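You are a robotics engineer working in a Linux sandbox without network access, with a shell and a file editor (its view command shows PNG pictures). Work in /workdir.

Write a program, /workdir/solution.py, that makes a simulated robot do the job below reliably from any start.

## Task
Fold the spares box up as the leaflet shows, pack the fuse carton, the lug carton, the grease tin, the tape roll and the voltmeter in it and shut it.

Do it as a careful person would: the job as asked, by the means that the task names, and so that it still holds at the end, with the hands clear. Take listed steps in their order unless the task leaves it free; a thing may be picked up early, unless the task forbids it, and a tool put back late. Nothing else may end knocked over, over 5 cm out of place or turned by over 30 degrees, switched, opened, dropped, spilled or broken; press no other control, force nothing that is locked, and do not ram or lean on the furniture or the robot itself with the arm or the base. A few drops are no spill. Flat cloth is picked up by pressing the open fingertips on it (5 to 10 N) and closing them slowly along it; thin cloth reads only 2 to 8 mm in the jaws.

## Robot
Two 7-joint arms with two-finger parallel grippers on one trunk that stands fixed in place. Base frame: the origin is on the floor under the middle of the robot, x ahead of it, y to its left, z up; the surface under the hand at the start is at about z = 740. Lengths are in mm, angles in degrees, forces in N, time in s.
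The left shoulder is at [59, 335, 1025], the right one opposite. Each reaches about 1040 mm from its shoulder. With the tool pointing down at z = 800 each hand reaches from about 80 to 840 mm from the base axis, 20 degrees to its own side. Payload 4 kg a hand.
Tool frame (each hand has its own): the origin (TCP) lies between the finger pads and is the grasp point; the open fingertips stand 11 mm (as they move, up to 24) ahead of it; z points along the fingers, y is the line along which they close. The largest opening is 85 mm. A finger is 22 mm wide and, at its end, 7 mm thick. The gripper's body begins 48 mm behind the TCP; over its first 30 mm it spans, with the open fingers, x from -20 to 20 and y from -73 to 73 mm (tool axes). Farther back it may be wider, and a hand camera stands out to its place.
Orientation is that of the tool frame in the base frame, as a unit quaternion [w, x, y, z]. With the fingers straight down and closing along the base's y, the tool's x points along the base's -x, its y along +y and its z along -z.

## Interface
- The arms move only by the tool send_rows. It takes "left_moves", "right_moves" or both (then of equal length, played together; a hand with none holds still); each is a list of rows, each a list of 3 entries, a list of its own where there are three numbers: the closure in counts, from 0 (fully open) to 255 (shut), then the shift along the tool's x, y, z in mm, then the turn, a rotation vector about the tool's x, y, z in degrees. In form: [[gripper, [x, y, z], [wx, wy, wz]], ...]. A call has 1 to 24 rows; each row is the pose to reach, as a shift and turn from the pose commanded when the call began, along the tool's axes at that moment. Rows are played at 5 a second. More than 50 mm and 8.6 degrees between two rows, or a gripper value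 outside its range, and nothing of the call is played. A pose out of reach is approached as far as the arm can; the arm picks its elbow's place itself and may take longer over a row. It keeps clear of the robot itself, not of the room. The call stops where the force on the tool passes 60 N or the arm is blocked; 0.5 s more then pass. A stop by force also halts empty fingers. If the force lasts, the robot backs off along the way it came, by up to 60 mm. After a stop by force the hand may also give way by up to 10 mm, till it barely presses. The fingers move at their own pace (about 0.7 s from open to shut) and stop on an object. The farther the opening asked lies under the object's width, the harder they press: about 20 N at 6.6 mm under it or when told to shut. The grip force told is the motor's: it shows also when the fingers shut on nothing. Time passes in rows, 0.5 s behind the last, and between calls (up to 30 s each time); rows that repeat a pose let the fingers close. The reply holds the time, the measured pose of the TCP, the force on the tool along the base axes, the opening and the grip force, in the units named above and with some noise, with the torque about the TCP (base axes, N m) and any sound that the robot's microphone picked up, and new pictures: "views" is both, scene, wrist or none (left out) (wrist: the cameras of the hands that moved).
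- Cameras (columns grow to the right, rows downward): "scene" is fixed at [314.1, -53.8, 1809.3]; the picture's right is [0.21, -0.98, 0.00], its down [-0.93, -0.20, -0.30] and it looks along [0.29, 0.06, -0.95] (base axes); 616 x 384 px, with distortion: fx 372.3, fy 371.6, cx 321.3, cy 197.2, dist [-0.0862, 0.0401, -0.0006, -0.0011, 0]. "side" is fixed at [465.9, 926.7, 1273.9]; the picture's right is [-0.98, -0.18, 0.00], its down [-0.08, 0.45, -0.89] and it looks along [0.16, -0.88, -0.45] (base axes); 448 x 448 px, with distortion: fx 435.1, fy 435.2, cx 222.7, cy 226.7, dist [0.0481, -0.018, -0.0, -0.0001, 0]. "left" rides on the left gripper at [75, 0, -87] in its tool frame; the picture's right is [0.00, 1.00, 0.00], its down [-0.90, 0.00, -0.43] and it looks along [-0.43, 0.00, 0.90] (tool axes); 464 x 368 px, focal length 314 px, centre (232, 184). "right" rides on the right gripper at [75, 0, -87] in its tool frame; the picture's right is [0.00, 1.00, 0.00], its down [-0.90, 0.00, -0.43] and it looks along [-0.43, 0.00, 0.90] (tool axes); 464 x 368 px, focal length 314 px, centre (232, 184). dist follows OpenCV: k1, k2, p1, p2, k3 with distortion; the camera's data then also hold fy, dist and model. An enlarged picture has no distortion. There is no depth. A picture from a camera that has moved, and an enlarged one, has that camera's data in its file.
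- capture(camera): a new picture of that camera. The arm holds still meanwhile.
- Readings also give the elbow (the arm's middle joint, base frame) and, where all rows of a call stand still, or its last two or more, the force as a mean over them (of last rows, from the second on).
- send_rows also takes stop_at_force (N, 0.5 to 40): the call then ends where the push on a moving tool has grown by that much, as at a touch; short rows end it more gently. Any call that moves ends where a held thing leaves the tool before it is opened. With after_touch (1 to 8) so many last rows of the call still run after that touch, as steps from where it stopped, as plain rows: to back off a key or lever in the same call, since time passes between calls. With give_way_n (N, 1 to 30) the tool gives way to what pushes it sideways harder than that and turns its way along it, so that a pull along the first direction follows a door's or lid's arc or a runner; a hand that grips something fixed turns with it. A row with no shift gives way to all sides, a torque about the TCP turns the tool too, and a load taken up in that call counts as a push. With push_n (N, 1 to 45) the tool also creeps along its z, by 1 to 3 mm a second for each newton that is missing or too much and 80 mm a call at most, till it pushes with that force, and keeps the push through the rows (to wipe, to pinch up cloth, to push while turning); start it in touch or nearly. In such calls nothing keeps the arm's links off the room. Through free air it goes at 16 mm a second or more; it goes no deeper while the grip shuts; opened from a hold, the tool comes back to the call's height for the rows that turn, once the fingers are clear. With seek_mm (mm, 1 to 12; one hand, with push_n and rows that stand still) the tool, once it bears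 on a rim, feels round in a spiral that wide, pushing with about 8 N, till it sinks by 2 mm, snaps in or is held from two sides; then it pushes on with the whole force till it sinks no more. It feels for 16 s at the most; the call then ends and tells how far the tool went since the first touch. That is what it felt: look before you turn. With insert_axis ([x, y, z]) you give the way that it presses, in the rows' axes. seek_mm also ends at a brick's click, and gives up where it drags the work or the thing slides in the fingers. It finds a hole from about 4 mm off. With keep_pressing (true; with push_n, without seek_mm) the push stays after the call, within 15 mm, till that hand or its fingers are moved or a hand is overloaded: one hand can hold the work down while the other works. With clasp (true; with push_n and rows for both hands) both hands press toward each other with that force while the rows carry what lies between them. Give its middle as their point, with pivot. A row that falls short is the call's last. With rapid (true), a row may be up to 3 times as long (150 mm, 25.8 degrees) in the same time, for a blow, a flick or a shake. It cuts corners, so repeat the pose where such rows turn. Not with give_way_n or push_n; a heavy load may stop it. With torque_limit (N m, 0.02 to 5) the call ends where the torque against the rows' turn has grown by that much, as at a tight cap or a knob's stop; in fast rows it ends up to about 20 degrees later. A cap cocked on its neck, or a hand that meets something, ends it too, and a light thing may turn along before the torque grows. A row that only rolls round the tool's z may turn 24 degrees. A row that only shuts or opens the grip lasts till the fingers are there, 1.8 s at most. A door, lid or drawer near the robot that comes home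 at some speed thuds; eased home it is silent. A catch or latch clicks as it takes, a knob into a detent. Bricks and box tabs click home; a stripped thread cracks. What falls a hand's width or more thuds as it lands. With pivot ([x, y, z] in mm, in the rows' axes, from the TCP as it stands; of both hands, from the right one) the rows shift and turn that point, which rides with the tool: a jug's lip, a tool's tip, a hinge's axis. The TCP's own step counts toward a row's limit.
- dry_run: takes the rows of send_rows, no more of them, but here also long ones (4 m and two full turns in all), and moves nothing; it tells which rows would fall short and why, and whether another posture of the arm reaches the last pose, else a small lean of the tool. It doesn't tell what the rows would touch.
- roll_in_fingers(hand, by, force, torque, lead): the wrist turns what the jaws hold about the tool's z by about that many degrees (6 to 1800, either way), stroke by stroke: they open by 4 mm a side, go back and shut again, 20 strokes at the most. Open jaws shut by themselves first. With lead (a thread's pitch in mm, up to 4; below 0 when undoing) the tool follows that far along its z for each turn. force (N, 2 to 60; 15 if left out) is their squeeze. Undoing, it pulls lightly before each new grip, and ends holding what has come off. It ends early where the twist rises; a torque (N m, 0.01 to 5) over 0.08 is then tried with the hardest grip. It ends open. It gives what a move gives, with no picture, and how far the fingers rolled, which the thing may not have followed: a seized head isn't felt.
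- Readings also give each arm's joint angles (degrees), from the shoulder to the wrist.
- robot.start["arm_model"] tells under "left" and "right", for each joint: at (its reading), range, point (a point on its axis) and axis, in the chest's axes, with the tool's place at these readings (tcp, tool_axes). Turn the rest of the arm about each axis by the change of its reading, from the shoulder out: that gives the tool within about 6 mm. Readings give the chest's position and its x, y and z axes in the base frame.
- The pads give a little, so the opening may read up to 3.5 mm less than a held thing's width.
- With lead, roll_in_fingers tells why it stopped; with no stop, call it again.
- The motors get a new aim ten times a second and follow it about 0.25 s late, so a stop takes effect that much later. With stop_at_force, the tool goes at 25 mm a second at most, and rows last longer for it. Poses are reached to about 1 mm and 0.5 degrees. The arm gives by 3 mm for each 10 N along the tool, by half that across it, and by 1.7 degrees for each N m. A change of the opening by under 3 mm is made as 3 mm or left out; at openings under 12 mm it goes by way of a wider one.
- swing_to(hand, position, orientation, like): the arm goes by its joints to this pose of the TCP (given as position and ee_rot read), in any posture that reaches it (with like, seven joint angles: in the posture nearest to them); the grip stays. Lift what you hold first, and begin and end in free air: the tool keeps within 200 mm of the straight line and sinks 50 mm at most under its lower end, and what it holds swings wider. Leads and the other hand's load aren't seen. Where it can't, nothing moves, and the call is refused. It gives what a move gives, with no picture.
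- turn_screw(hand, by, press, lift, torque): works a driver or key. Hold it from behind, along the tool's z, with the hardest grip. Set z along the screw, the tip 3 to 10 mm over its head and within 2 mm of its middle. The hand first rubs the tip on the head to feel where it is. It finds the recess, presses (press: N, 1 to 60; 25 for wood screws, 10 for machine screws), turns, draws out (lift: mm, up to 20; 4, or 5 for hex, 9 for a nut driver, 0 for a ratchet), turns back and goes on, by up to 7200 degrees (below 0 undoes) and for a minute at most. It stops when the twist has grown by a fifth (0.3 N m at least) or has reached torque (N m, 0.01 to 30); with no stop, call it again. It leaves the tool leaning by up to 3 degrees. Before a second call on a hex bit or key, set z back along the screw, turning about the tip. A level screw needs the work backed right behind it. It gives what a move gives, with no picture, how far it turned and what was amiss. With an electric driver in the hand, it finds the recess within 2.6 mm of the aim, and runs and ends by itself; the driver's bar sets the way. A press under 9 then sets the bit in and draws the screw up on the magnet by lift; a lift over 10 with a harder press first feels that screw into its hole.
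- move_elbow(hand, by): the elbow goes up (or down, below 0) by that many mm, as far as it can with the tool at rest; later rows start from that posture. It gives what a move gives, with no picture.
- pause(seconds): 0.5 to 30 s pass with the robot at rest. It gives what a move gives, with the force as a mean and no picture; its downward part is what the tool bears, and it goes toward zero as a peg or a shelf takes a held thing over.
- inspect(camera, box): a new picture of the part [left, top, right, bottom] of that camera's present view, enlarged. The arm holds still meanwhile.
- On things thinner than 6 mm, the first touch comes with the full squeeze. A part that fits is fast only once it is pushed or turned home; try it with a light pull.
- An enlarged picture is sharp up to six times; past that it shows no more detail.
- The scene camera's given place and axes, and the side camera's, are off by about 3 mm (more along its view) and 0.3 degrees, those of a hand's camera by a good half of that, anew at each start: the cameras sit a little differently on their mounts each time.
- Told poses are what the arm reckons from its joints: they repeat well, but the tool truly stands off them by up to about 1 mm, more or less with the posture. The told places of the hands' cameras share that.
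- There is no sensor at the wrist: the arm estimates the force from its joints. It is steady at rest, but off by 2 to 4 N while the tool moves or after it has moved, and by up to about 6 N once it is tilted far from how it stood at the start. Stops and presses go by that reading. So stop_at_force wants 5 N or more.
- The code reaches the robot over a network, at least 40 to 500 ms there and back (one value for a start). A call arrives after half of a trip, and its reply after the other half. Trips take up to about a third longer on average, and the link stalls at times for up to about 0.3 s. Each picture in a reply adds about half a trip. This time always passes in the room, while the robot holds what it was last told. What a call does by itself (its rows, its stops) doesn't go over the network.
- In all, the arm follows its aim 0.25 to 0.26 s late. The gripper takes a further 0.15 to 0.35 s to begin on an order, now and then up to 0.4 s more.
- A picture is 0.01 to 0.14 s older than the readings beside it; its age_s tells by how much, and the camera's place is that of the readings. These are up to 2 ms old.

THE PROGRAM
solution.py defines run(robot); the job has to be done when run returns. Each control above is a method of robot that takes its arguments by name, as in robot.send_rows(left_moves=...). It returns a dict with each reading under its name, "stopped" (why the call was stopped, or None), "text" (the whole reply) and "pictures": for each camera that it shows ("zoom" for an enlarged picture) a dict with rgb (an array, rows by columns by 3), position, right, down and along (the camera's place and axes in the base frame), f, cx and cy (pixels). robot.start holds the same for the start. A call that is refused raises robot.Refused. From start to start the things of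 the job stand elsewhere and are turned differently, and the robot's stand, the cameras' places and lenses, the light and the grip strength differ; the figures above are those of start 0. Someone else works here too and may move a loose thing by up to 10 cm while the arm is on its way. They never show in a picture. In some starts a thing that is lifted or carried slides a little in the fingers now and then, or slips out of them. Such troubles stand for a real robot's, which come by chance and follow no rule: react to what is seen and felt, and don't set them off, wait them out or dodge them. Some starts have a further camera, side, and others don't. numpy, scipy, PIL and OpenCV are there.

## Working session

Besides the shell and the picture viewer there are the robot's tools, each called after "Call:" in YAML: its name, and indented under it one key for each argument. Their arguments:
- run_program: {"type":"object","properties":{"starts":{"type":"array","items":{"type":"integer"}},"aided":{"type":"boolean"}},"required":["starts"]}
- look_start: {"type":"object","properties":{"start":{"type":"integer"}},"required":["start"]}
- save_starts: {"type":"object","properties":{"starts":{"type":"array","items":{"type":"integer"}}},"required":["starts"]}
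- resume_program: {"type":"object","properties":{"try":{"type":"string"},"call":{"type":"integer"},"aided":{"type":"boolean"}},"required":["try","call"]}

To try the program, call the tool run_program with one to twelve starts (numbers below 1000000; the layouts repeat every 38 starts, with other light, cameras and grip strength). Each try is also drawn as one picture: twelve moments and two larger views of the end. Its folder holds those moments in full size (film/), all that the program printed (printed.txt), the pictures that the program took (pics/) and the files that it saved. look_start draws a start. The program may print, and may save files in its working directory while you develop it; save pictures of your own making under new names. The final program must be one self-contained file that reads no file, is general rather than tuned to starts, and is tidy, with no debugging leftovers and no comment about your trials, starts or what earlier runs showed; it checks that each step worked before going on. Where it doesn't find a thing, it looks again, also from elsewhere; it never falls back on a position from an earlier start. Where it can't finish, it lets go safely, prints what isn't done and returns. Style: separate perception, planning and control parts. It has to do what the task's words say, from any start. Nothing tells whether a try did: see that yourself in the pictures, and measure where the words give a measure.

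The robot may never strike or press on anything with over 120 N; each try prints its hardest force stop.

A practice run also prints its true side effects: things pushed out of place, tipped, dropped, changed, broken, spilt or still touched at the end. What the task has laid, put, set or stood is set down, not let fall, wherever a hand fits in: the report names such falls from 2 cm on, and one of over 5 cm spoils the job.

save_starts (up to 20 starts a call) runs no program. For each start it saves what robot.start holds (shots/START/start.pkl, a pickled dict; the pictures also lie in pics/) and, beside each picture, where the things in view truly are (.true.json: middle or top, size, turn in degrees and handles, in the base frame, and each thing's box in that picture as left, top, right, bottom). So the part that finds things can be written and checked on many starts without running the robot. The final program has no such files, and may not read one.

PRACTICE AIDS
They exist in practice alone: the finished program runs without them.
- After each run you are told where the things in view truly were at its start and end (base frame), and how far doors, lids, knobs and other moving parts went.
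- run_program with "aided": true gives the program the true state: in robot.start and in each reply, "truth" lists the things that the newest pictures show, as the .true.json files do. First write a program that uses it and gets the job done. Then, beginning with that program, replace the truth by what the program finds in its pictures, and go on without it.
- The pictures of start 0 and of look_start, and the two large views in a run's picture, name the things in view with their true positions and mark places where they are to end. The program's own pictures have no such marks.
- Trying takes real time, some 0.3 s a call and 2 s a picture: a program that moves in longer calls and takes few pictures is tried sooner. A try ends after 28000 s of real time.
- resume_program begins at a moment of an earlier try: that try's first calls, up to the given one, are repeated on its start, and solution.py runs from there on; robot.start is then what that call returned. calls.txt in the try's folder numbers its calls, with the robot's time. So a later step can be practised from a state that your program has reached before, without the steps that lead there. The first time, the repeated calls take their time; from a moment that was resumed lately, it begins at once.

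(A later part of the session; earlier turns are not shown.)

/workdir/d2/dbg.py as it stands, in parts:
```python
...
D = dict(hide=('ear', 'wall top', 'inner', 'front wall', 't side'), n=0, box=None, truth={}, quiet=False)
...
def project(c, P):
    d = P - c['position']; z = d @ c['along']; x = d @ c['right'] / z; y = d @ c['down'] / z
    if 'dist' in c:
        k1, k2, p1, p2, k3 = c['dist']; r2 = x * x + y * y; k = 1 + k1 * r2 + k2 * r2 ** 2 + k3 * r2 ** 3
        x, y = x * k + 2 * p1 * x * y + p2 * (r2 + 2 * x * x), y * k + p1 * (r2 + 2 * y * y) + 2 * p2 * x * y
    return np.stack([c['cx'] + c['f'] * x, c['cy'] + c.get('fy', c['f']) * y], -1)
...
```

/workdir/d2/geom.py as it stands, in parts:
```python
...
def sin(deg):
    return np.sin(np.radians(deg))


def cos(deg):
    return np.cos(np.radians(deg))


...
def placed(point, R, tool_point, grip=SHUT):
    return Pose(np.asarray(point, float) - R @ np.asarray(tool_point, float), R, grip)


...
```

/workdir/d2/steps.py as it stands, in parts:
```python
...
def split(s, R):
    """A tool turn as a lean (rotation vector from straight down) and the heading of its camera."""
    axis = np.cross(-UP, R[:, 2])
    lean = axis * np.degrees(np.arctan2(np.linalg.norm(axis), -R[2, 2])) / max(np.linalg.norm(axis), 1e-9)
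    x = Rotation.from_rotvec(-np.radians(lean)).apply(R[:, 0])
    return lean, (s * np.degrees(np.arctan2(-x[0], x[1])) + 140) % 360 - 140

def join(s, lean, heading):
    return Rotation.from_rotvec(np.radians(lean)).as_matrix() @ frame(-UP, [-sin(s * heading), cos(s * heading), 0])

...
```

```bash
cd /workdir; python - <<'E'
import pickle,numpy as np,cv2
ims=[]
for i in (4,7,8,10,27,22,25,34):
    s=pickle.load(open(f'shots/{i}/start.pkl','rb'))['pictures']
    ims.append(np.vstack([s['left']['rgb'],s['right']['rgb']])[:,:,::-1])
cv2.imwrite('tmp/a.png',np.vstack([np.hstack(ims[:4]),np.hstack(ims[4:])]))
print({k:(v if k!='rgb' else v.shape) for k,v in s['left'].items()}); print({k:(v if k!='rgb' else v.shape) for k,v in s['scene'].items()})
E
```

```text
{'position': array([ 419.4,  346.8, 1137.1]), 'right': array([0.0032, 1.    , 0.0022]), 'down': array([ 0.9028, -0.0039,  0.43  ]), 'along': array([ 4.300e-01,  6.000e-04, -9.028e-01]), 'f': 314.2, 'cx': 232.0, 'cy': 184.0, 'age_s': 0.047, 'rgb': (368, 464, 3)}
{'position': array([ 290.1,   54. , 1818.5]), 'right': array([-0.014 , -0.9999,  0.    ]), 'down': array([-0.9807,  0.0137, -0.1949]), 'along': array([ 0.1949, -0.0027, -0.9808]), 'f': 460.9, 'cx': 321.3, 'cy': 197.2, 'fy': 460.2, 'dist': array([-0.0862,  0.0401, -0.0006, -0.0011,  0.    ]), 'model': 'radial', 'age_s': 0.07, 'rgb': (384, 616, 3)}
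```

View /workdir/tmp/a.png

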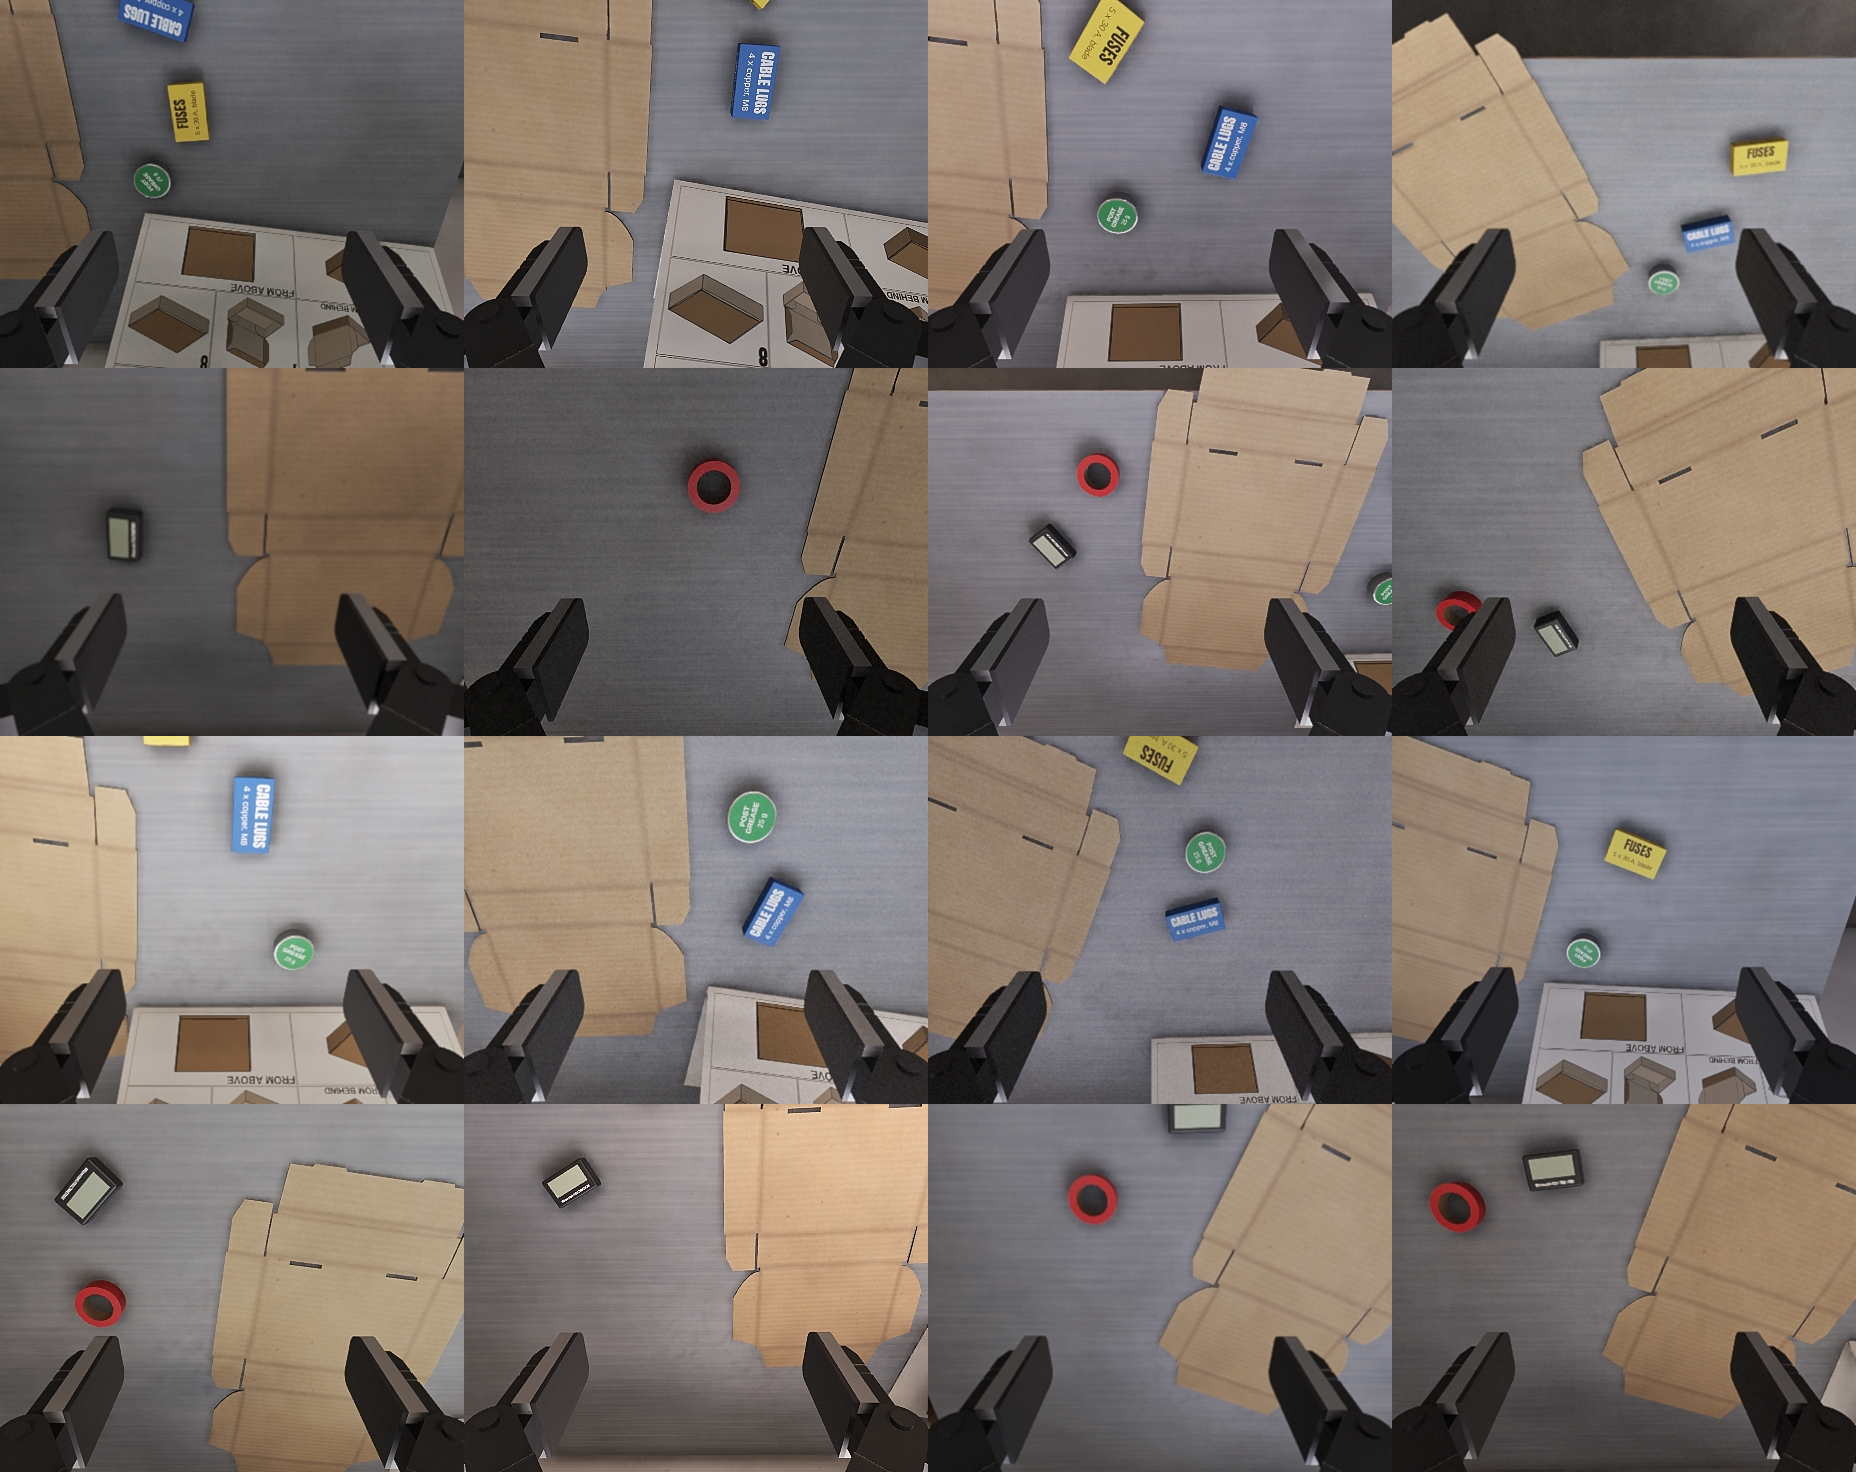

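```bash
cd /workdir; python - <<'E'
import pickle,numpy as np,cv2
ims=[]
for i in (29,8):
    s=pickle.load(open(f'shots/{i}/start.pkl','rb'))['pictures']
    a=cv2.resize(s['scene']['rgb'],None,fx=2,fy=2,interpolation=cv2.INTER_CUBIC); b=cv2.resize(s['side']['rgb'],(768,768),interpolation=cv2.INTER_CUBIC)
    ims.append(np.hstack([a,b])[:,:,::-1])
cv2.imwrite('tmp/a.png',np.vstack(ims))
E
```

```text
(no output)
```

View /workdir/tmp/a.png

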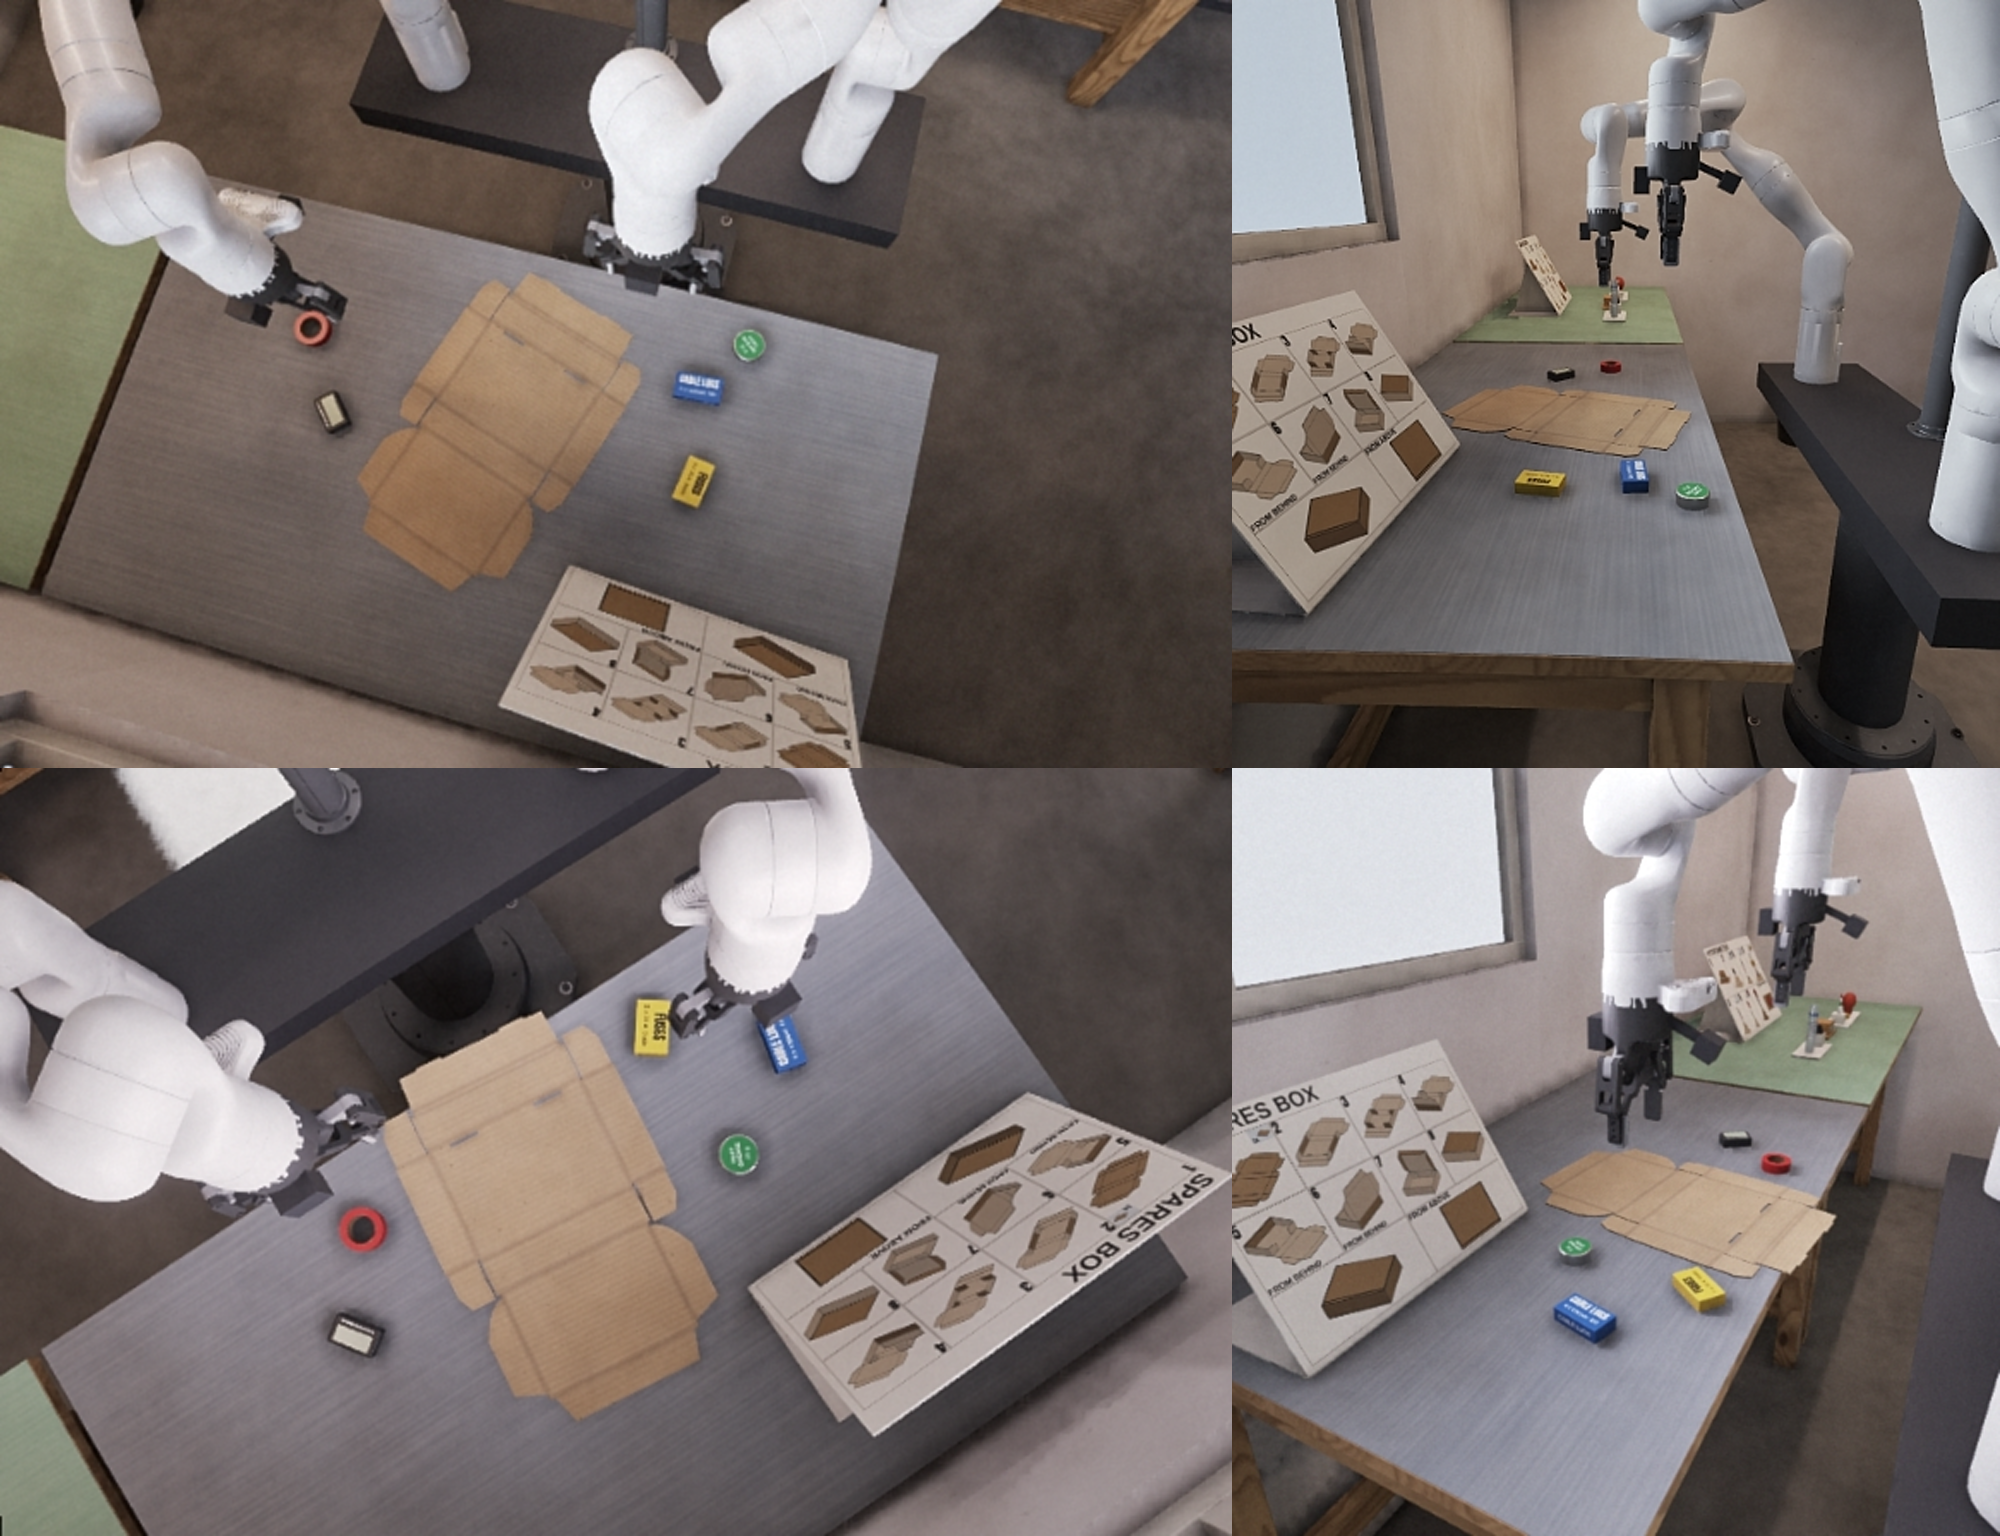

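```bash
cd /workdir; python - <<'E'
import pickle,numpy as np,cv2
np.set_printoptions(precision=0,suppress=True)
def ray(c,u,v):
    K=np.array([[c['f'],0,c['cx']],[0,c['fy'],c['cy']],[0,0,1]])
    x,y=cv2.undistortPoints(np.array([[[u,v]]],float),K,c['dist'])[0,0]
    d=c['along']+x*c['right']+y*c['down']; return c['position'],d/np.linalg.norm(d)
def tri(r):
    A=sum(np.eye(3)-np.outer(d,d) for p,d in r); b=sum((np.eye(3)-np.outer(d,d))@p for p,d in r); return np.linalg.solve(A,b)
k=448/768
for i,off,pts in ((29,0,[((570,566),(1459,440)),((849,661),(1309,612)),((499,706),(1353,292))]),(8,768,[((748,1288),(1528,1210)),((1030,1093),(1308,1375)),((875,1436),(1437,1040))])):
    s=pickle.load(open(f'shots/{i}/start.pkl','rb'))['pictures']
    print(i,[tri([ray(s['scene'],a[0]/2,(a[1]-off)/2),ray(s['side'],(b[0]-1232)*k,(b[1]-off)*k)]) for a,b in pts])
# hand silhouette in tool x-z from the side camera
S=pickle.load(open('shots/29/start.pkl','rb')); c=S['pictures']['side']; p=np.array(S['left_position'])
X,Z=np.meshgrid(np.arange(150,-150,-.4),np.arange(330,-40,-.4)); P=p+np.stack([X,X*0,Z],-1)
import sys; sys.path.insert(0,'dev'); from lib0 import project
out=[]
for n in (29,9,35):
    S=pickle.load(open(f'shots/{n}/start.pkl','rb')); c=S['pictures']['side']; P=np.array(S['left_position'])+np.stack([X,X*0,Z],-1)
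    uv=project(c,P.reshape(-1,3)).reshape(X.shape+(2,)).astype('f4')-.5
    im=cv2.remap(c['rgb'],uv[...,0],uv[...,1],cv2.INTER_CUBIC)[:,:,::-1].copy(); im=(255*(im/255)**.6).astype('u1')
    for z in range(0,330,50): cv2.line(im,(0,int((330-z)/.4)),(750,int((330-z)/.4)),(0,255,255),1)
    for x in range(-100,150,50): cv2.line(im,(int((150-x)/.4),0),(int((150-x)/.4),925),(0,255,255),1)
    out.append(im)
cv2.imwrite('tmp/a.png',np.hstack(out[:2]))
E
```

```text
29 [array([781., 109., 759.]), array([807., 525., 755.]), array([ 932.,   95., 1003.])]
8 [array([746., 105., 743.]), array([744., 522., 749.]), array([ 896.,  106., 1003.])]
```

View /workdir/tmp/a.png

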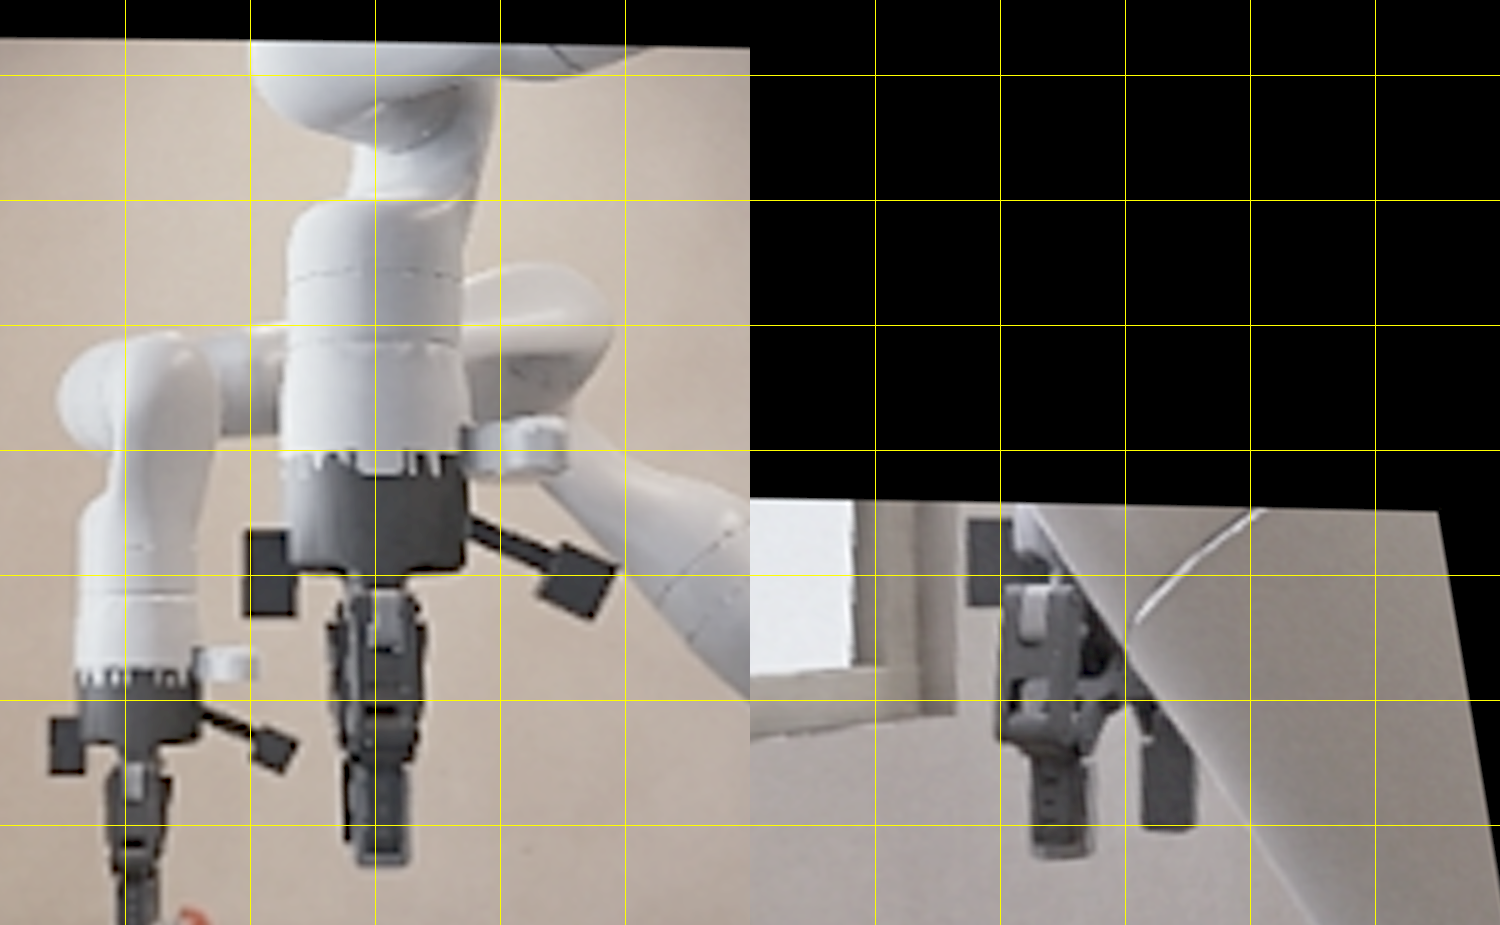

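```bash
cd /workdir; python - <<'E'
import json,glob,collections
S=collections.defaultdict(set); side=collections.defaultdict(list)
for i in range(38):
    T={}
    for f in glob.glob(f'shots/{i}/pics/*.true.json'):
        for t in json.load(open(f))['things']: T[t['name']]=t
    for n,t in T.items():
        if 'size' in t: S[n].add(tuple(t['size']))
    import numpy as np
    b=T['spares box']; a=np.radians(b['yaw']); R=np.array([[np.cos(a),-np.sin(a)],[np.sin(a),np.cos(a)]])
    print(i,b['centre'][:2],b['yaw']+90,' '.join(f"{n[:4]}({T[n]['centre'][0]:.0f},{T[n]['centre'][1]:.0f})" if n in T else f'{n[:4]}?' for n in ('fuse carton','lug carton','grease tin','tape roll','voltmeter')))
print(dict(S))
E
```

```text
0 [515.0, -73.0] 10.0 fuse(511,184) lug (663,295) grea(597,187) tape(417,-280) volt(690,-243)
1 [597.0, -42.0] 14.0 fuse(528,201) lug (637,292) grea(713,220) tape(481,-308) volt(756,-270)
2 [576.0, 68.0] -10.0 fuse(434,378) lug (519,272) grea(725,290) tape(517,-214) volt(616,-195)
3 [580.0, -12.0] -50.0 fuse(349,94) lug (385,292) grea(289,214) tape(378,-140) volt(535,-296)
4 [493.0, 21.0] 0.0 fuse(525,308) lug (421,280) grea(612,256) tape(348,-203) volt(588,-239)
5 [586.0, -1.0] -26.0 fuse(407,137) lug (476,348) grea(608,231) tape(422,-166) volt(717,-307)
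6 [479.0, -5.0] -5.0 fuse(412,253) lug (503,276) grea(609,202) tape(550,-287) volt(350,-251)
7 [524.0, -95.0] -6.0 fuse(402,148) lug (503,160) grea(329,48) tape(524,-355) volt(368,-374)
8 [485.0, -36.0] -7.0 fuse(423,181) lug (523,302) grea(610,181) tape(438,-242) volt(539,-316)
9 [587.0, 19.0] -50.0 fuse(644,354) lug (360,63) grea(431,270) tape(395,-108) volt(393,-248)
10 [538.0, -72.0] 24.0 fuse(509,312) lug (628,260) grea(714,200) tape(672,-416) volt(708,-296)
11 [575.0, -79.0] -2.0 fuse(631,125) lug (404,113) grea(509,175) tape(493,-295) volt(587,-308)
12 [389.0, 22.0] -13.0 fuse(408,227) lug (427,317) grea(570,241) tape(370,-191) volt(538,-278)
13 [589.0, -6.0] -55.0 fuse(425,455) lug (539,327) grea(426,209) tape(328,86) volt(366,-142)
14 [578.0, -54.0] -32.0 fuse(526,195) lug (487,292) grea(708,192) tape(584,-288) volt(658,-382)
15 [558.0, 60.0] 5.0 fuse(409,353) lug (390,247) grea(602,333) tape(478,-215) volt(627,-167)
16 [364.0, 13.0] -13.0 fuse(451,245) lug (561,227) grea(465,346) tape(314,-276) volt(352,-176)
17 [409.0, -111.0] -4.0 fuse(455,222) lug (476,110) grea(390,98) tape(543,-424) volt(529,-333)
18 [494.0, 27.0] -5.0 fuse(380,296) lug (442,378) grea(564,279) tape(556,-262) volt(359,-177)
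19 [503.0, -53.0] -5.0 fuse(453,232) lug (562,154) grea(371,159) tape(391,-335) volt(544,-279)
20 [478.0, 8.0] -24.0 fuse(326,331) lug (277,196) grea(426,238) tape(492,-215) volt(583,-339)
21 [369.0, 82.0] -7.0 fuse(324,299) lug (385,388) grea(549,277) tape(543,-207) volt(526,-131)
22 [427.0, -103.0] 2.0 fuse(301,156) lug (526,138) grea(423,106) tape(319,-334) volt(438,-432)
23 [633.0, -25.0] 195.0 fuse(573,242) lug (399,223) grea(694,213) tape(384,-280) volt(515,-303)
24 [555.0, 8.0] -59.0 fuse(402,184) lug (498,362) grea(404,418) tape(318,-110) volt(494,-316)
25 [530.0, 17.0] -23.0 fuse(394,241) lug (588,285) grea(499,292) tape(493,-270) volt(409,-160)
26 [540.0, 87.0] -12.0 fuse(462,419) lug (586,330) grea(464,315) tape(416,-107) volt(558,-128)
27 [585.0, 76.0] -8.0 fuse(403,274) lug (498,352) grea(652,406) tape(557,-205) volt(431,-195)
28 [397.0, 47.0] -16.0 fuse(539,352) lug (335,272) grea(560,216) tape(322,-250) volt(454,-262)
29 [564.0, -45.0] -18.0 fuse(625,241) lug (488,214) grea(406,272) tape(547,-382) volt(663,-309)
30 [589.0, -81.0] 0.0 fuse(416,242) lug (648,173) grea(587,310) tape(623,-342) volt(756,-286)
31 [458.0, 12.0] -6.0 fuse(433,268) lug (530,197) grea(631,237) tape(364,-195) volt(568,-279)
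32 [559.0, -46.0] -19.0 fuse(508,339) lug (459,218) grea(633,197) tape(513,-265) volt(410,-241)
33 [518.0, -137.0] 262.0 fuse(378,139) lug (496,261) grea(560,105) tape(308,-359) volt(301,-267)
34 [559.0, 91.0] -20.0 fuse(514,359) lug (351,256) grea(654,289) tape(530,-266) volt(493,-156)
35 [446.0, -69.0] -28.0 fuse(456,209) lug (665,176) grea(498,293) tape(457,-318) volt(551,-361)
36 [388.0, 59.0] 20.0 fuse(338,369) lug (455,334) grea(533,362) tape(511,-224) volt(585,-46)
37 [526.0, 6.0] -7.0 fuse(423,236) lug (685,242) grea(516,264) tape(499,-290) volt(388,-213)
{'spares box': {(203.0, 148.0, 3.0)}, 'fuse carton': {(66.0, 40.0, 18.0)}, 'spares box inside': {(176.0, 111.0)}, 'lug carton': {(70.0, 38.0, 20.0)}, 'grease tin': {(48.0, 48.0, 19.0)}, 'tape roll': {(52.0, 52.0, 19.0)}, 'voltmeter': {(58.0, 36.0, 20.0)}, 'leaflet': {(420.0, 193.0, 265.0)}}
```

```bash
cd /workdir; cat > tmp/pack.py <<'E'
import numpy as np, itertools, sys
from scipy.optimize import minimize
G={'fuse':(66,40),'lug':(70,38),'tin':(48,),'tape':(52,),'volt':(58,36)}
def rect(c,a,hx,hy):
    u=np.array([np.cos(a),np.sin(a)]);v=np.array([-u[1],u[0]]); return np.array([c+i*hx*u+j*hy*v for i,j in((1,1),(-1,1),(-1,-1),(1,-1))])
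A=np.linspace(0,2*np.pi,72,endpoint=False); D=np.stack([np.cos(A),np.sin(A)],1)
def sup(P,r=0): return (P@D.T).max(0)+r
def gap(a,b): return np.max(-np.roll(a,36)-b)
def score(x,order,cfg,verbose=False):
    out=[];placed=[]
    for k,n in enumerate(order):
        c=x[3*k:3*k+2]; s=G[n]
        if len(s)==1: S=sup(c[None],s[0]/2); g=x[3*k+2]/30; w=s[0]
        else:
            yaw,along=cfg[n]; S=sup(rect(c,yaw,s[0]/2,s[1]/2)); g=yaw if along else yaw+np.pi/2; w=s[0] if along else s[1]
        F=sup(rect(c,g,w/2+3+12,11))
        out+=[88-S[0]+2,88-S[36]+2,57-S[18]+2,54-S[54]+2, 99-F[0],99-F[36],68-F[18],66-F[54]]
        for p in placed: out+=[gap(S,p),gap(F,p)+1]
        placed.append(S)
    out=np.array(out)
    return out.min() if verbose else np.log(np.sum(np.exp(-(out-out.min())*1.5)))/1.5-out.min()
rng=np.random.default_rng(int(sys.argv[1])); res=[]
import time; t=time.time()
while time.time()-t<100:
    order=list(rng.permutation(list(G))); cfg={n:(rng.integers(2)*np.pi/2,rng.random()<0.25) for n in G if len(G[n])==2}
    x=np.concatenate([[rng.uniform(-60,60),rng.choice([-25,28]),rng.uniform(0,94)] for n in order])
    r=minimize(score,x,args=(order,cfg),method='BFGS',options=dict(maxiter=45))
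    res.append((score(r.x,order,cfg,True),order,cfg,r.x))
res.sort(key=lambda r:-r[0]); print(len(res))
for s,o,c,x in res[:6]:
    print(f'{s:.1f}',*[f"{n}({x[3*k]:.0f},{x[3*k+1]:.0f} "+(f"yaw{np.degrees(c[n][0]):.0f} {'ends' if c[n][1] else 'sides'})" if n in c else f"g{np.degrees(x[3*k+2]/30)%180:.0f})") for k,n in enumerate(o)])
E
(python tmp/pack.py 1 > tmp/p1.txt &  python tmp/pack.py 2 > tmp/p2.txt; wait); cat tmp/p1.txt tmp/p2.txt
```

```text
343
3.9 tape(32,-25 g144) lug(-44,-28 yaw0 sides) volt(-60,25 yaw90 sides) fuse(-3,29 yaw0 sides) tin(61,22 g110)
3.7 volt(62,-20 yaw90 sides) fuse(44,34 yaw0 ends) tin(-58,-25 g41) lug(5,-28 yaw0 sides) tape(-38,26 g151)
3.5 volt(51,37 yaw0 ends) tape(-61,24 g53) tin(-7,23 g66) lug(-35,-26 yaw0 ends) fuse(40,-19 yaw90 sides)
3.2 fuse(67,16 yaw90 ends) lug(8,-33 yaw0 ends) volt(10,25 yaw90 sides) tape(-48,26 g131) tin(-62,-25 g127)
3.2 volt(-56,-29 yaw0 sides) tape(61,21 g86) lug(28,-30 yaw0 ends) tin(-62,28 g132) fuse(-1,28 yaw0 sides)
2.7 tape(7,22 g162) fuse(-54,28 yaw0 sides) lug(-49,-29 yaw0 sides) volt(51,-24 yaw90 sides) tin(59,32 g140)
344
5.5 volt(-56,27 yaw0 sides) tin(3,21 g91) tape(58,23 g52) fuse(45,-30 yaw0 ends) lug(-43,-28 yaw0 ends)
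4.4 tin(57,18 g142) lug(-49,-27 yaw0 sides) fuse(45,-31 yaw0 ends) tape(3,28 g35) volt(-57,30 yaw0 sides)
3.6 volt(56,-24 yaw0 sides) tin(-2,-20 g118) fuse(28,29 yaw0 ends) lug(-47,30 yaw0 sides) tape(-56,-26 g141)
3.4 lug(-68,-8 yaw90 ends) fuse(46,31 yaw0 ends) volt(62,-22 yaw90 sides) tape(-19,22 g100) tin(-1,-28 g16)
2.9 tin(-54,-29 g32) lug(51,-29 yaw0 sides) fuse(-7,10 yaw90 ends) tape(57,28 g136) volt(-62,27 yaw90 sides)
2.8 fuse(-39,22 yaw90 sides) volt(62,27 yaw90 sides) tape(11,22 g79) tin(57,-29 g145) lug(-19,-34 yaw0 ends)
```

```bash
cd /workdir; python - <<'E'
import re,itertools,time
src=open('tmp/pack.py').read().split('rng=')[0]; exec(src)
rng=np.random.default_rng(0); res=[]; t=time.time()
while time.time()-t<200:
    row=rng.choice([-1,1]); three=list(rng.permutation(['volt','tin','tape']))
    pos={n:(x,24*row) for n,x in zip(three,(-60,0,60))}; pos['lug']=(-43,-30*row); pos['fuse']=(45,-30*row)
    order=list(rng.permutation(three))+list(rng.permutation(['lug','fuse']))
    if rng.random()<.5: order=order[3:]+order[:3]
    elif rng.random()<.3: order=list(rng.permutation(order))
    cfg={'volt':(rng.integers(2)*np.pi/2,rng.random()<.3),'lug':(0,rng.random()<.5),'fuse':(0,rng.random()<.5)}
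    x=np.concatenate([[*pos[n],rng.choice([0,24,47,70])] for n in order]).astype(float)
    r=minimize(score,x,args=(order,cfg),method='BFGS',options=dict(maxiter=60))
    res.append((score(r.x,order,cfg,True),order,cfg,r.x))
res.sort(key=lambda r:-r[0]); print(len(res))
for s,o,c,x in res[:16]:
    print(f'{s:.1f}',*[f"{n}({x[3*k]:.0f},{x[3*k+1]:.0f} "+(f"yaw{np.degrees(c[n][0]):.0f} {'ends' if c[n][1] else 'sides'})" if n in c else f"g{np.degrees(x[3*k+2]/30)%180:.0f})") for k,n in enumerate(o)])
E
python - <<'E'
import json,glob
for i in range(38):
    T={}
    for f in glob.glob(f'/workdir/shots/{i}/pics/*.true.json'):
        for t in json.load(open(f))['things']: T[t['name']]=t
    if 'leaflet' in T: print(i,T['leaflet']['centre'],T['leaflet']['yaw'],end=' | ')
E
```

```text
496
6.0 volt(-57,-21 yaw90 sides) tape(52,-22 g40) tin(-7,-18 g90) lug(-43,34 yaw0 ends) fuse(45,31 yaw0 ends)
6.0 volt(-58,24 yaw90 sides) tape(-5,21 g90) tin(55,24 g133) fuse(45,-29 yaw0 ends) lug(-43,-31 yaw0 ends)
6.0 volt(-60,-21 yaw90 sides) tape(4,-22 g0) tin(60,-20 g55) fuse(45,32 yaw0 ends) lug(-43,34 yaw0 ends)
6.0 volt(-60,-21 yaw90 sides) tin(2,-24 g180) tape(58,-19 g90) lug(-43,34 yaw0 ends) fuse(45,33 yaw0 ends)
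5.9 tin(2,25 g0) tape(58,23 g51) volt(-60,24 yaw90 sides) lug(-43,-31 yaw0 ends) fuse(45,-30 yaw0 ends)
5.9 volt(-8,-20 yaw90 sides) tape(-58,-17 g112) lug(-37,34 yaw0 ends) fuse(50,26 yaw0 sides) tin(54,-25 g0)
5.8 tin(54,-22 g180) volt(-8,-21 yaw90 sides) tape(-58,-18 g90) fuse(45,33 yaw0 ends) lug(-43,34 yaw0 ends)
5.7 volt(58,-21 yaw90 sides) tape(0,-19 g127) tin(-58,-19 g125) lug(-43,33 yaw0 ends) fuse(45,33 yaw0 ends)
5.7 tape(-4,-21 g138) tin(-60,-19 g90) volt(60,-21 yaw90 sides) fuse(45,33 yaw0 ends) lug(-43,32 yaw0 ends)
5.7 tape(-4,25 g152) volt(60,24 yaw90 sides) tin(-60,21 g90) lug(-43,-30 yaw0 ends) fuse(45,-30 yaw0 ends)
5.7 volt(58,-21 yaw90 sides) tin(-58,-19 g54) tape(0,-19 g126) lug(-43,32 yaw0 ends) fuse(45,33 yaw0 ends)
5.7 volt(57,-21 yaw90 sides) tape(-53,-21 g43) tin(6,-18 g91) lug(-43,32 yaw0 ends) fuse(45,33 yaw0 ends)
5.6 volt(6,-21 yaw90 sides) tape(-55,-20 g131) tin(56,-19 g90) fuse(45,33 yaw0 ends) lug(-43,33 yaw0 ends)
5.5 tape(-58,20 g90) tin(-3,25 g133) volt(55,24 yaw0 sides) lug(-43,-31 yaw0 ends) fuse(45,-26 yaw0 ends)
5.5 tape(-58,-18 g55) lug(-43,34 yaw0 ends) fuse(45,33 yaw0 ends) tin(-2,-26 g41) volt(60,-21 yaw90 sides)
5.5 tin(-59,-18 g90) volt(4,-21 yaw90 sides) tape(57,-19 g61) fuse(45,33 yaw0 ends) lug(-43,33 yaw0 ends)
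3 [728.0, 364.0, 873.0] -73.0 | 7 [748.0, 265.0, 873.0] -101.0 | 12 [809.0, 341.0, 873.0] -85.0 | 13 [785.0, 381.0, 873.0] -95.0 | 16 [744.0, 385.0, 873.0] -83.0 | 19 [759.0, 312.0, 873.0] -107.0 | 20 [750.0, 371.0, 873.0] -103.0 | 21 [730.0, 468.0, 873.0] -100.0 | 24 [719.0, 364.0, 873.0] -85.0 | 28 [745.0, 332.0, 873.0] -82.0 | 32 [835.0, 379.0, 873.0] -89.0 | 36 [788.0, 419.0, 873.0] -89.0 | 
```

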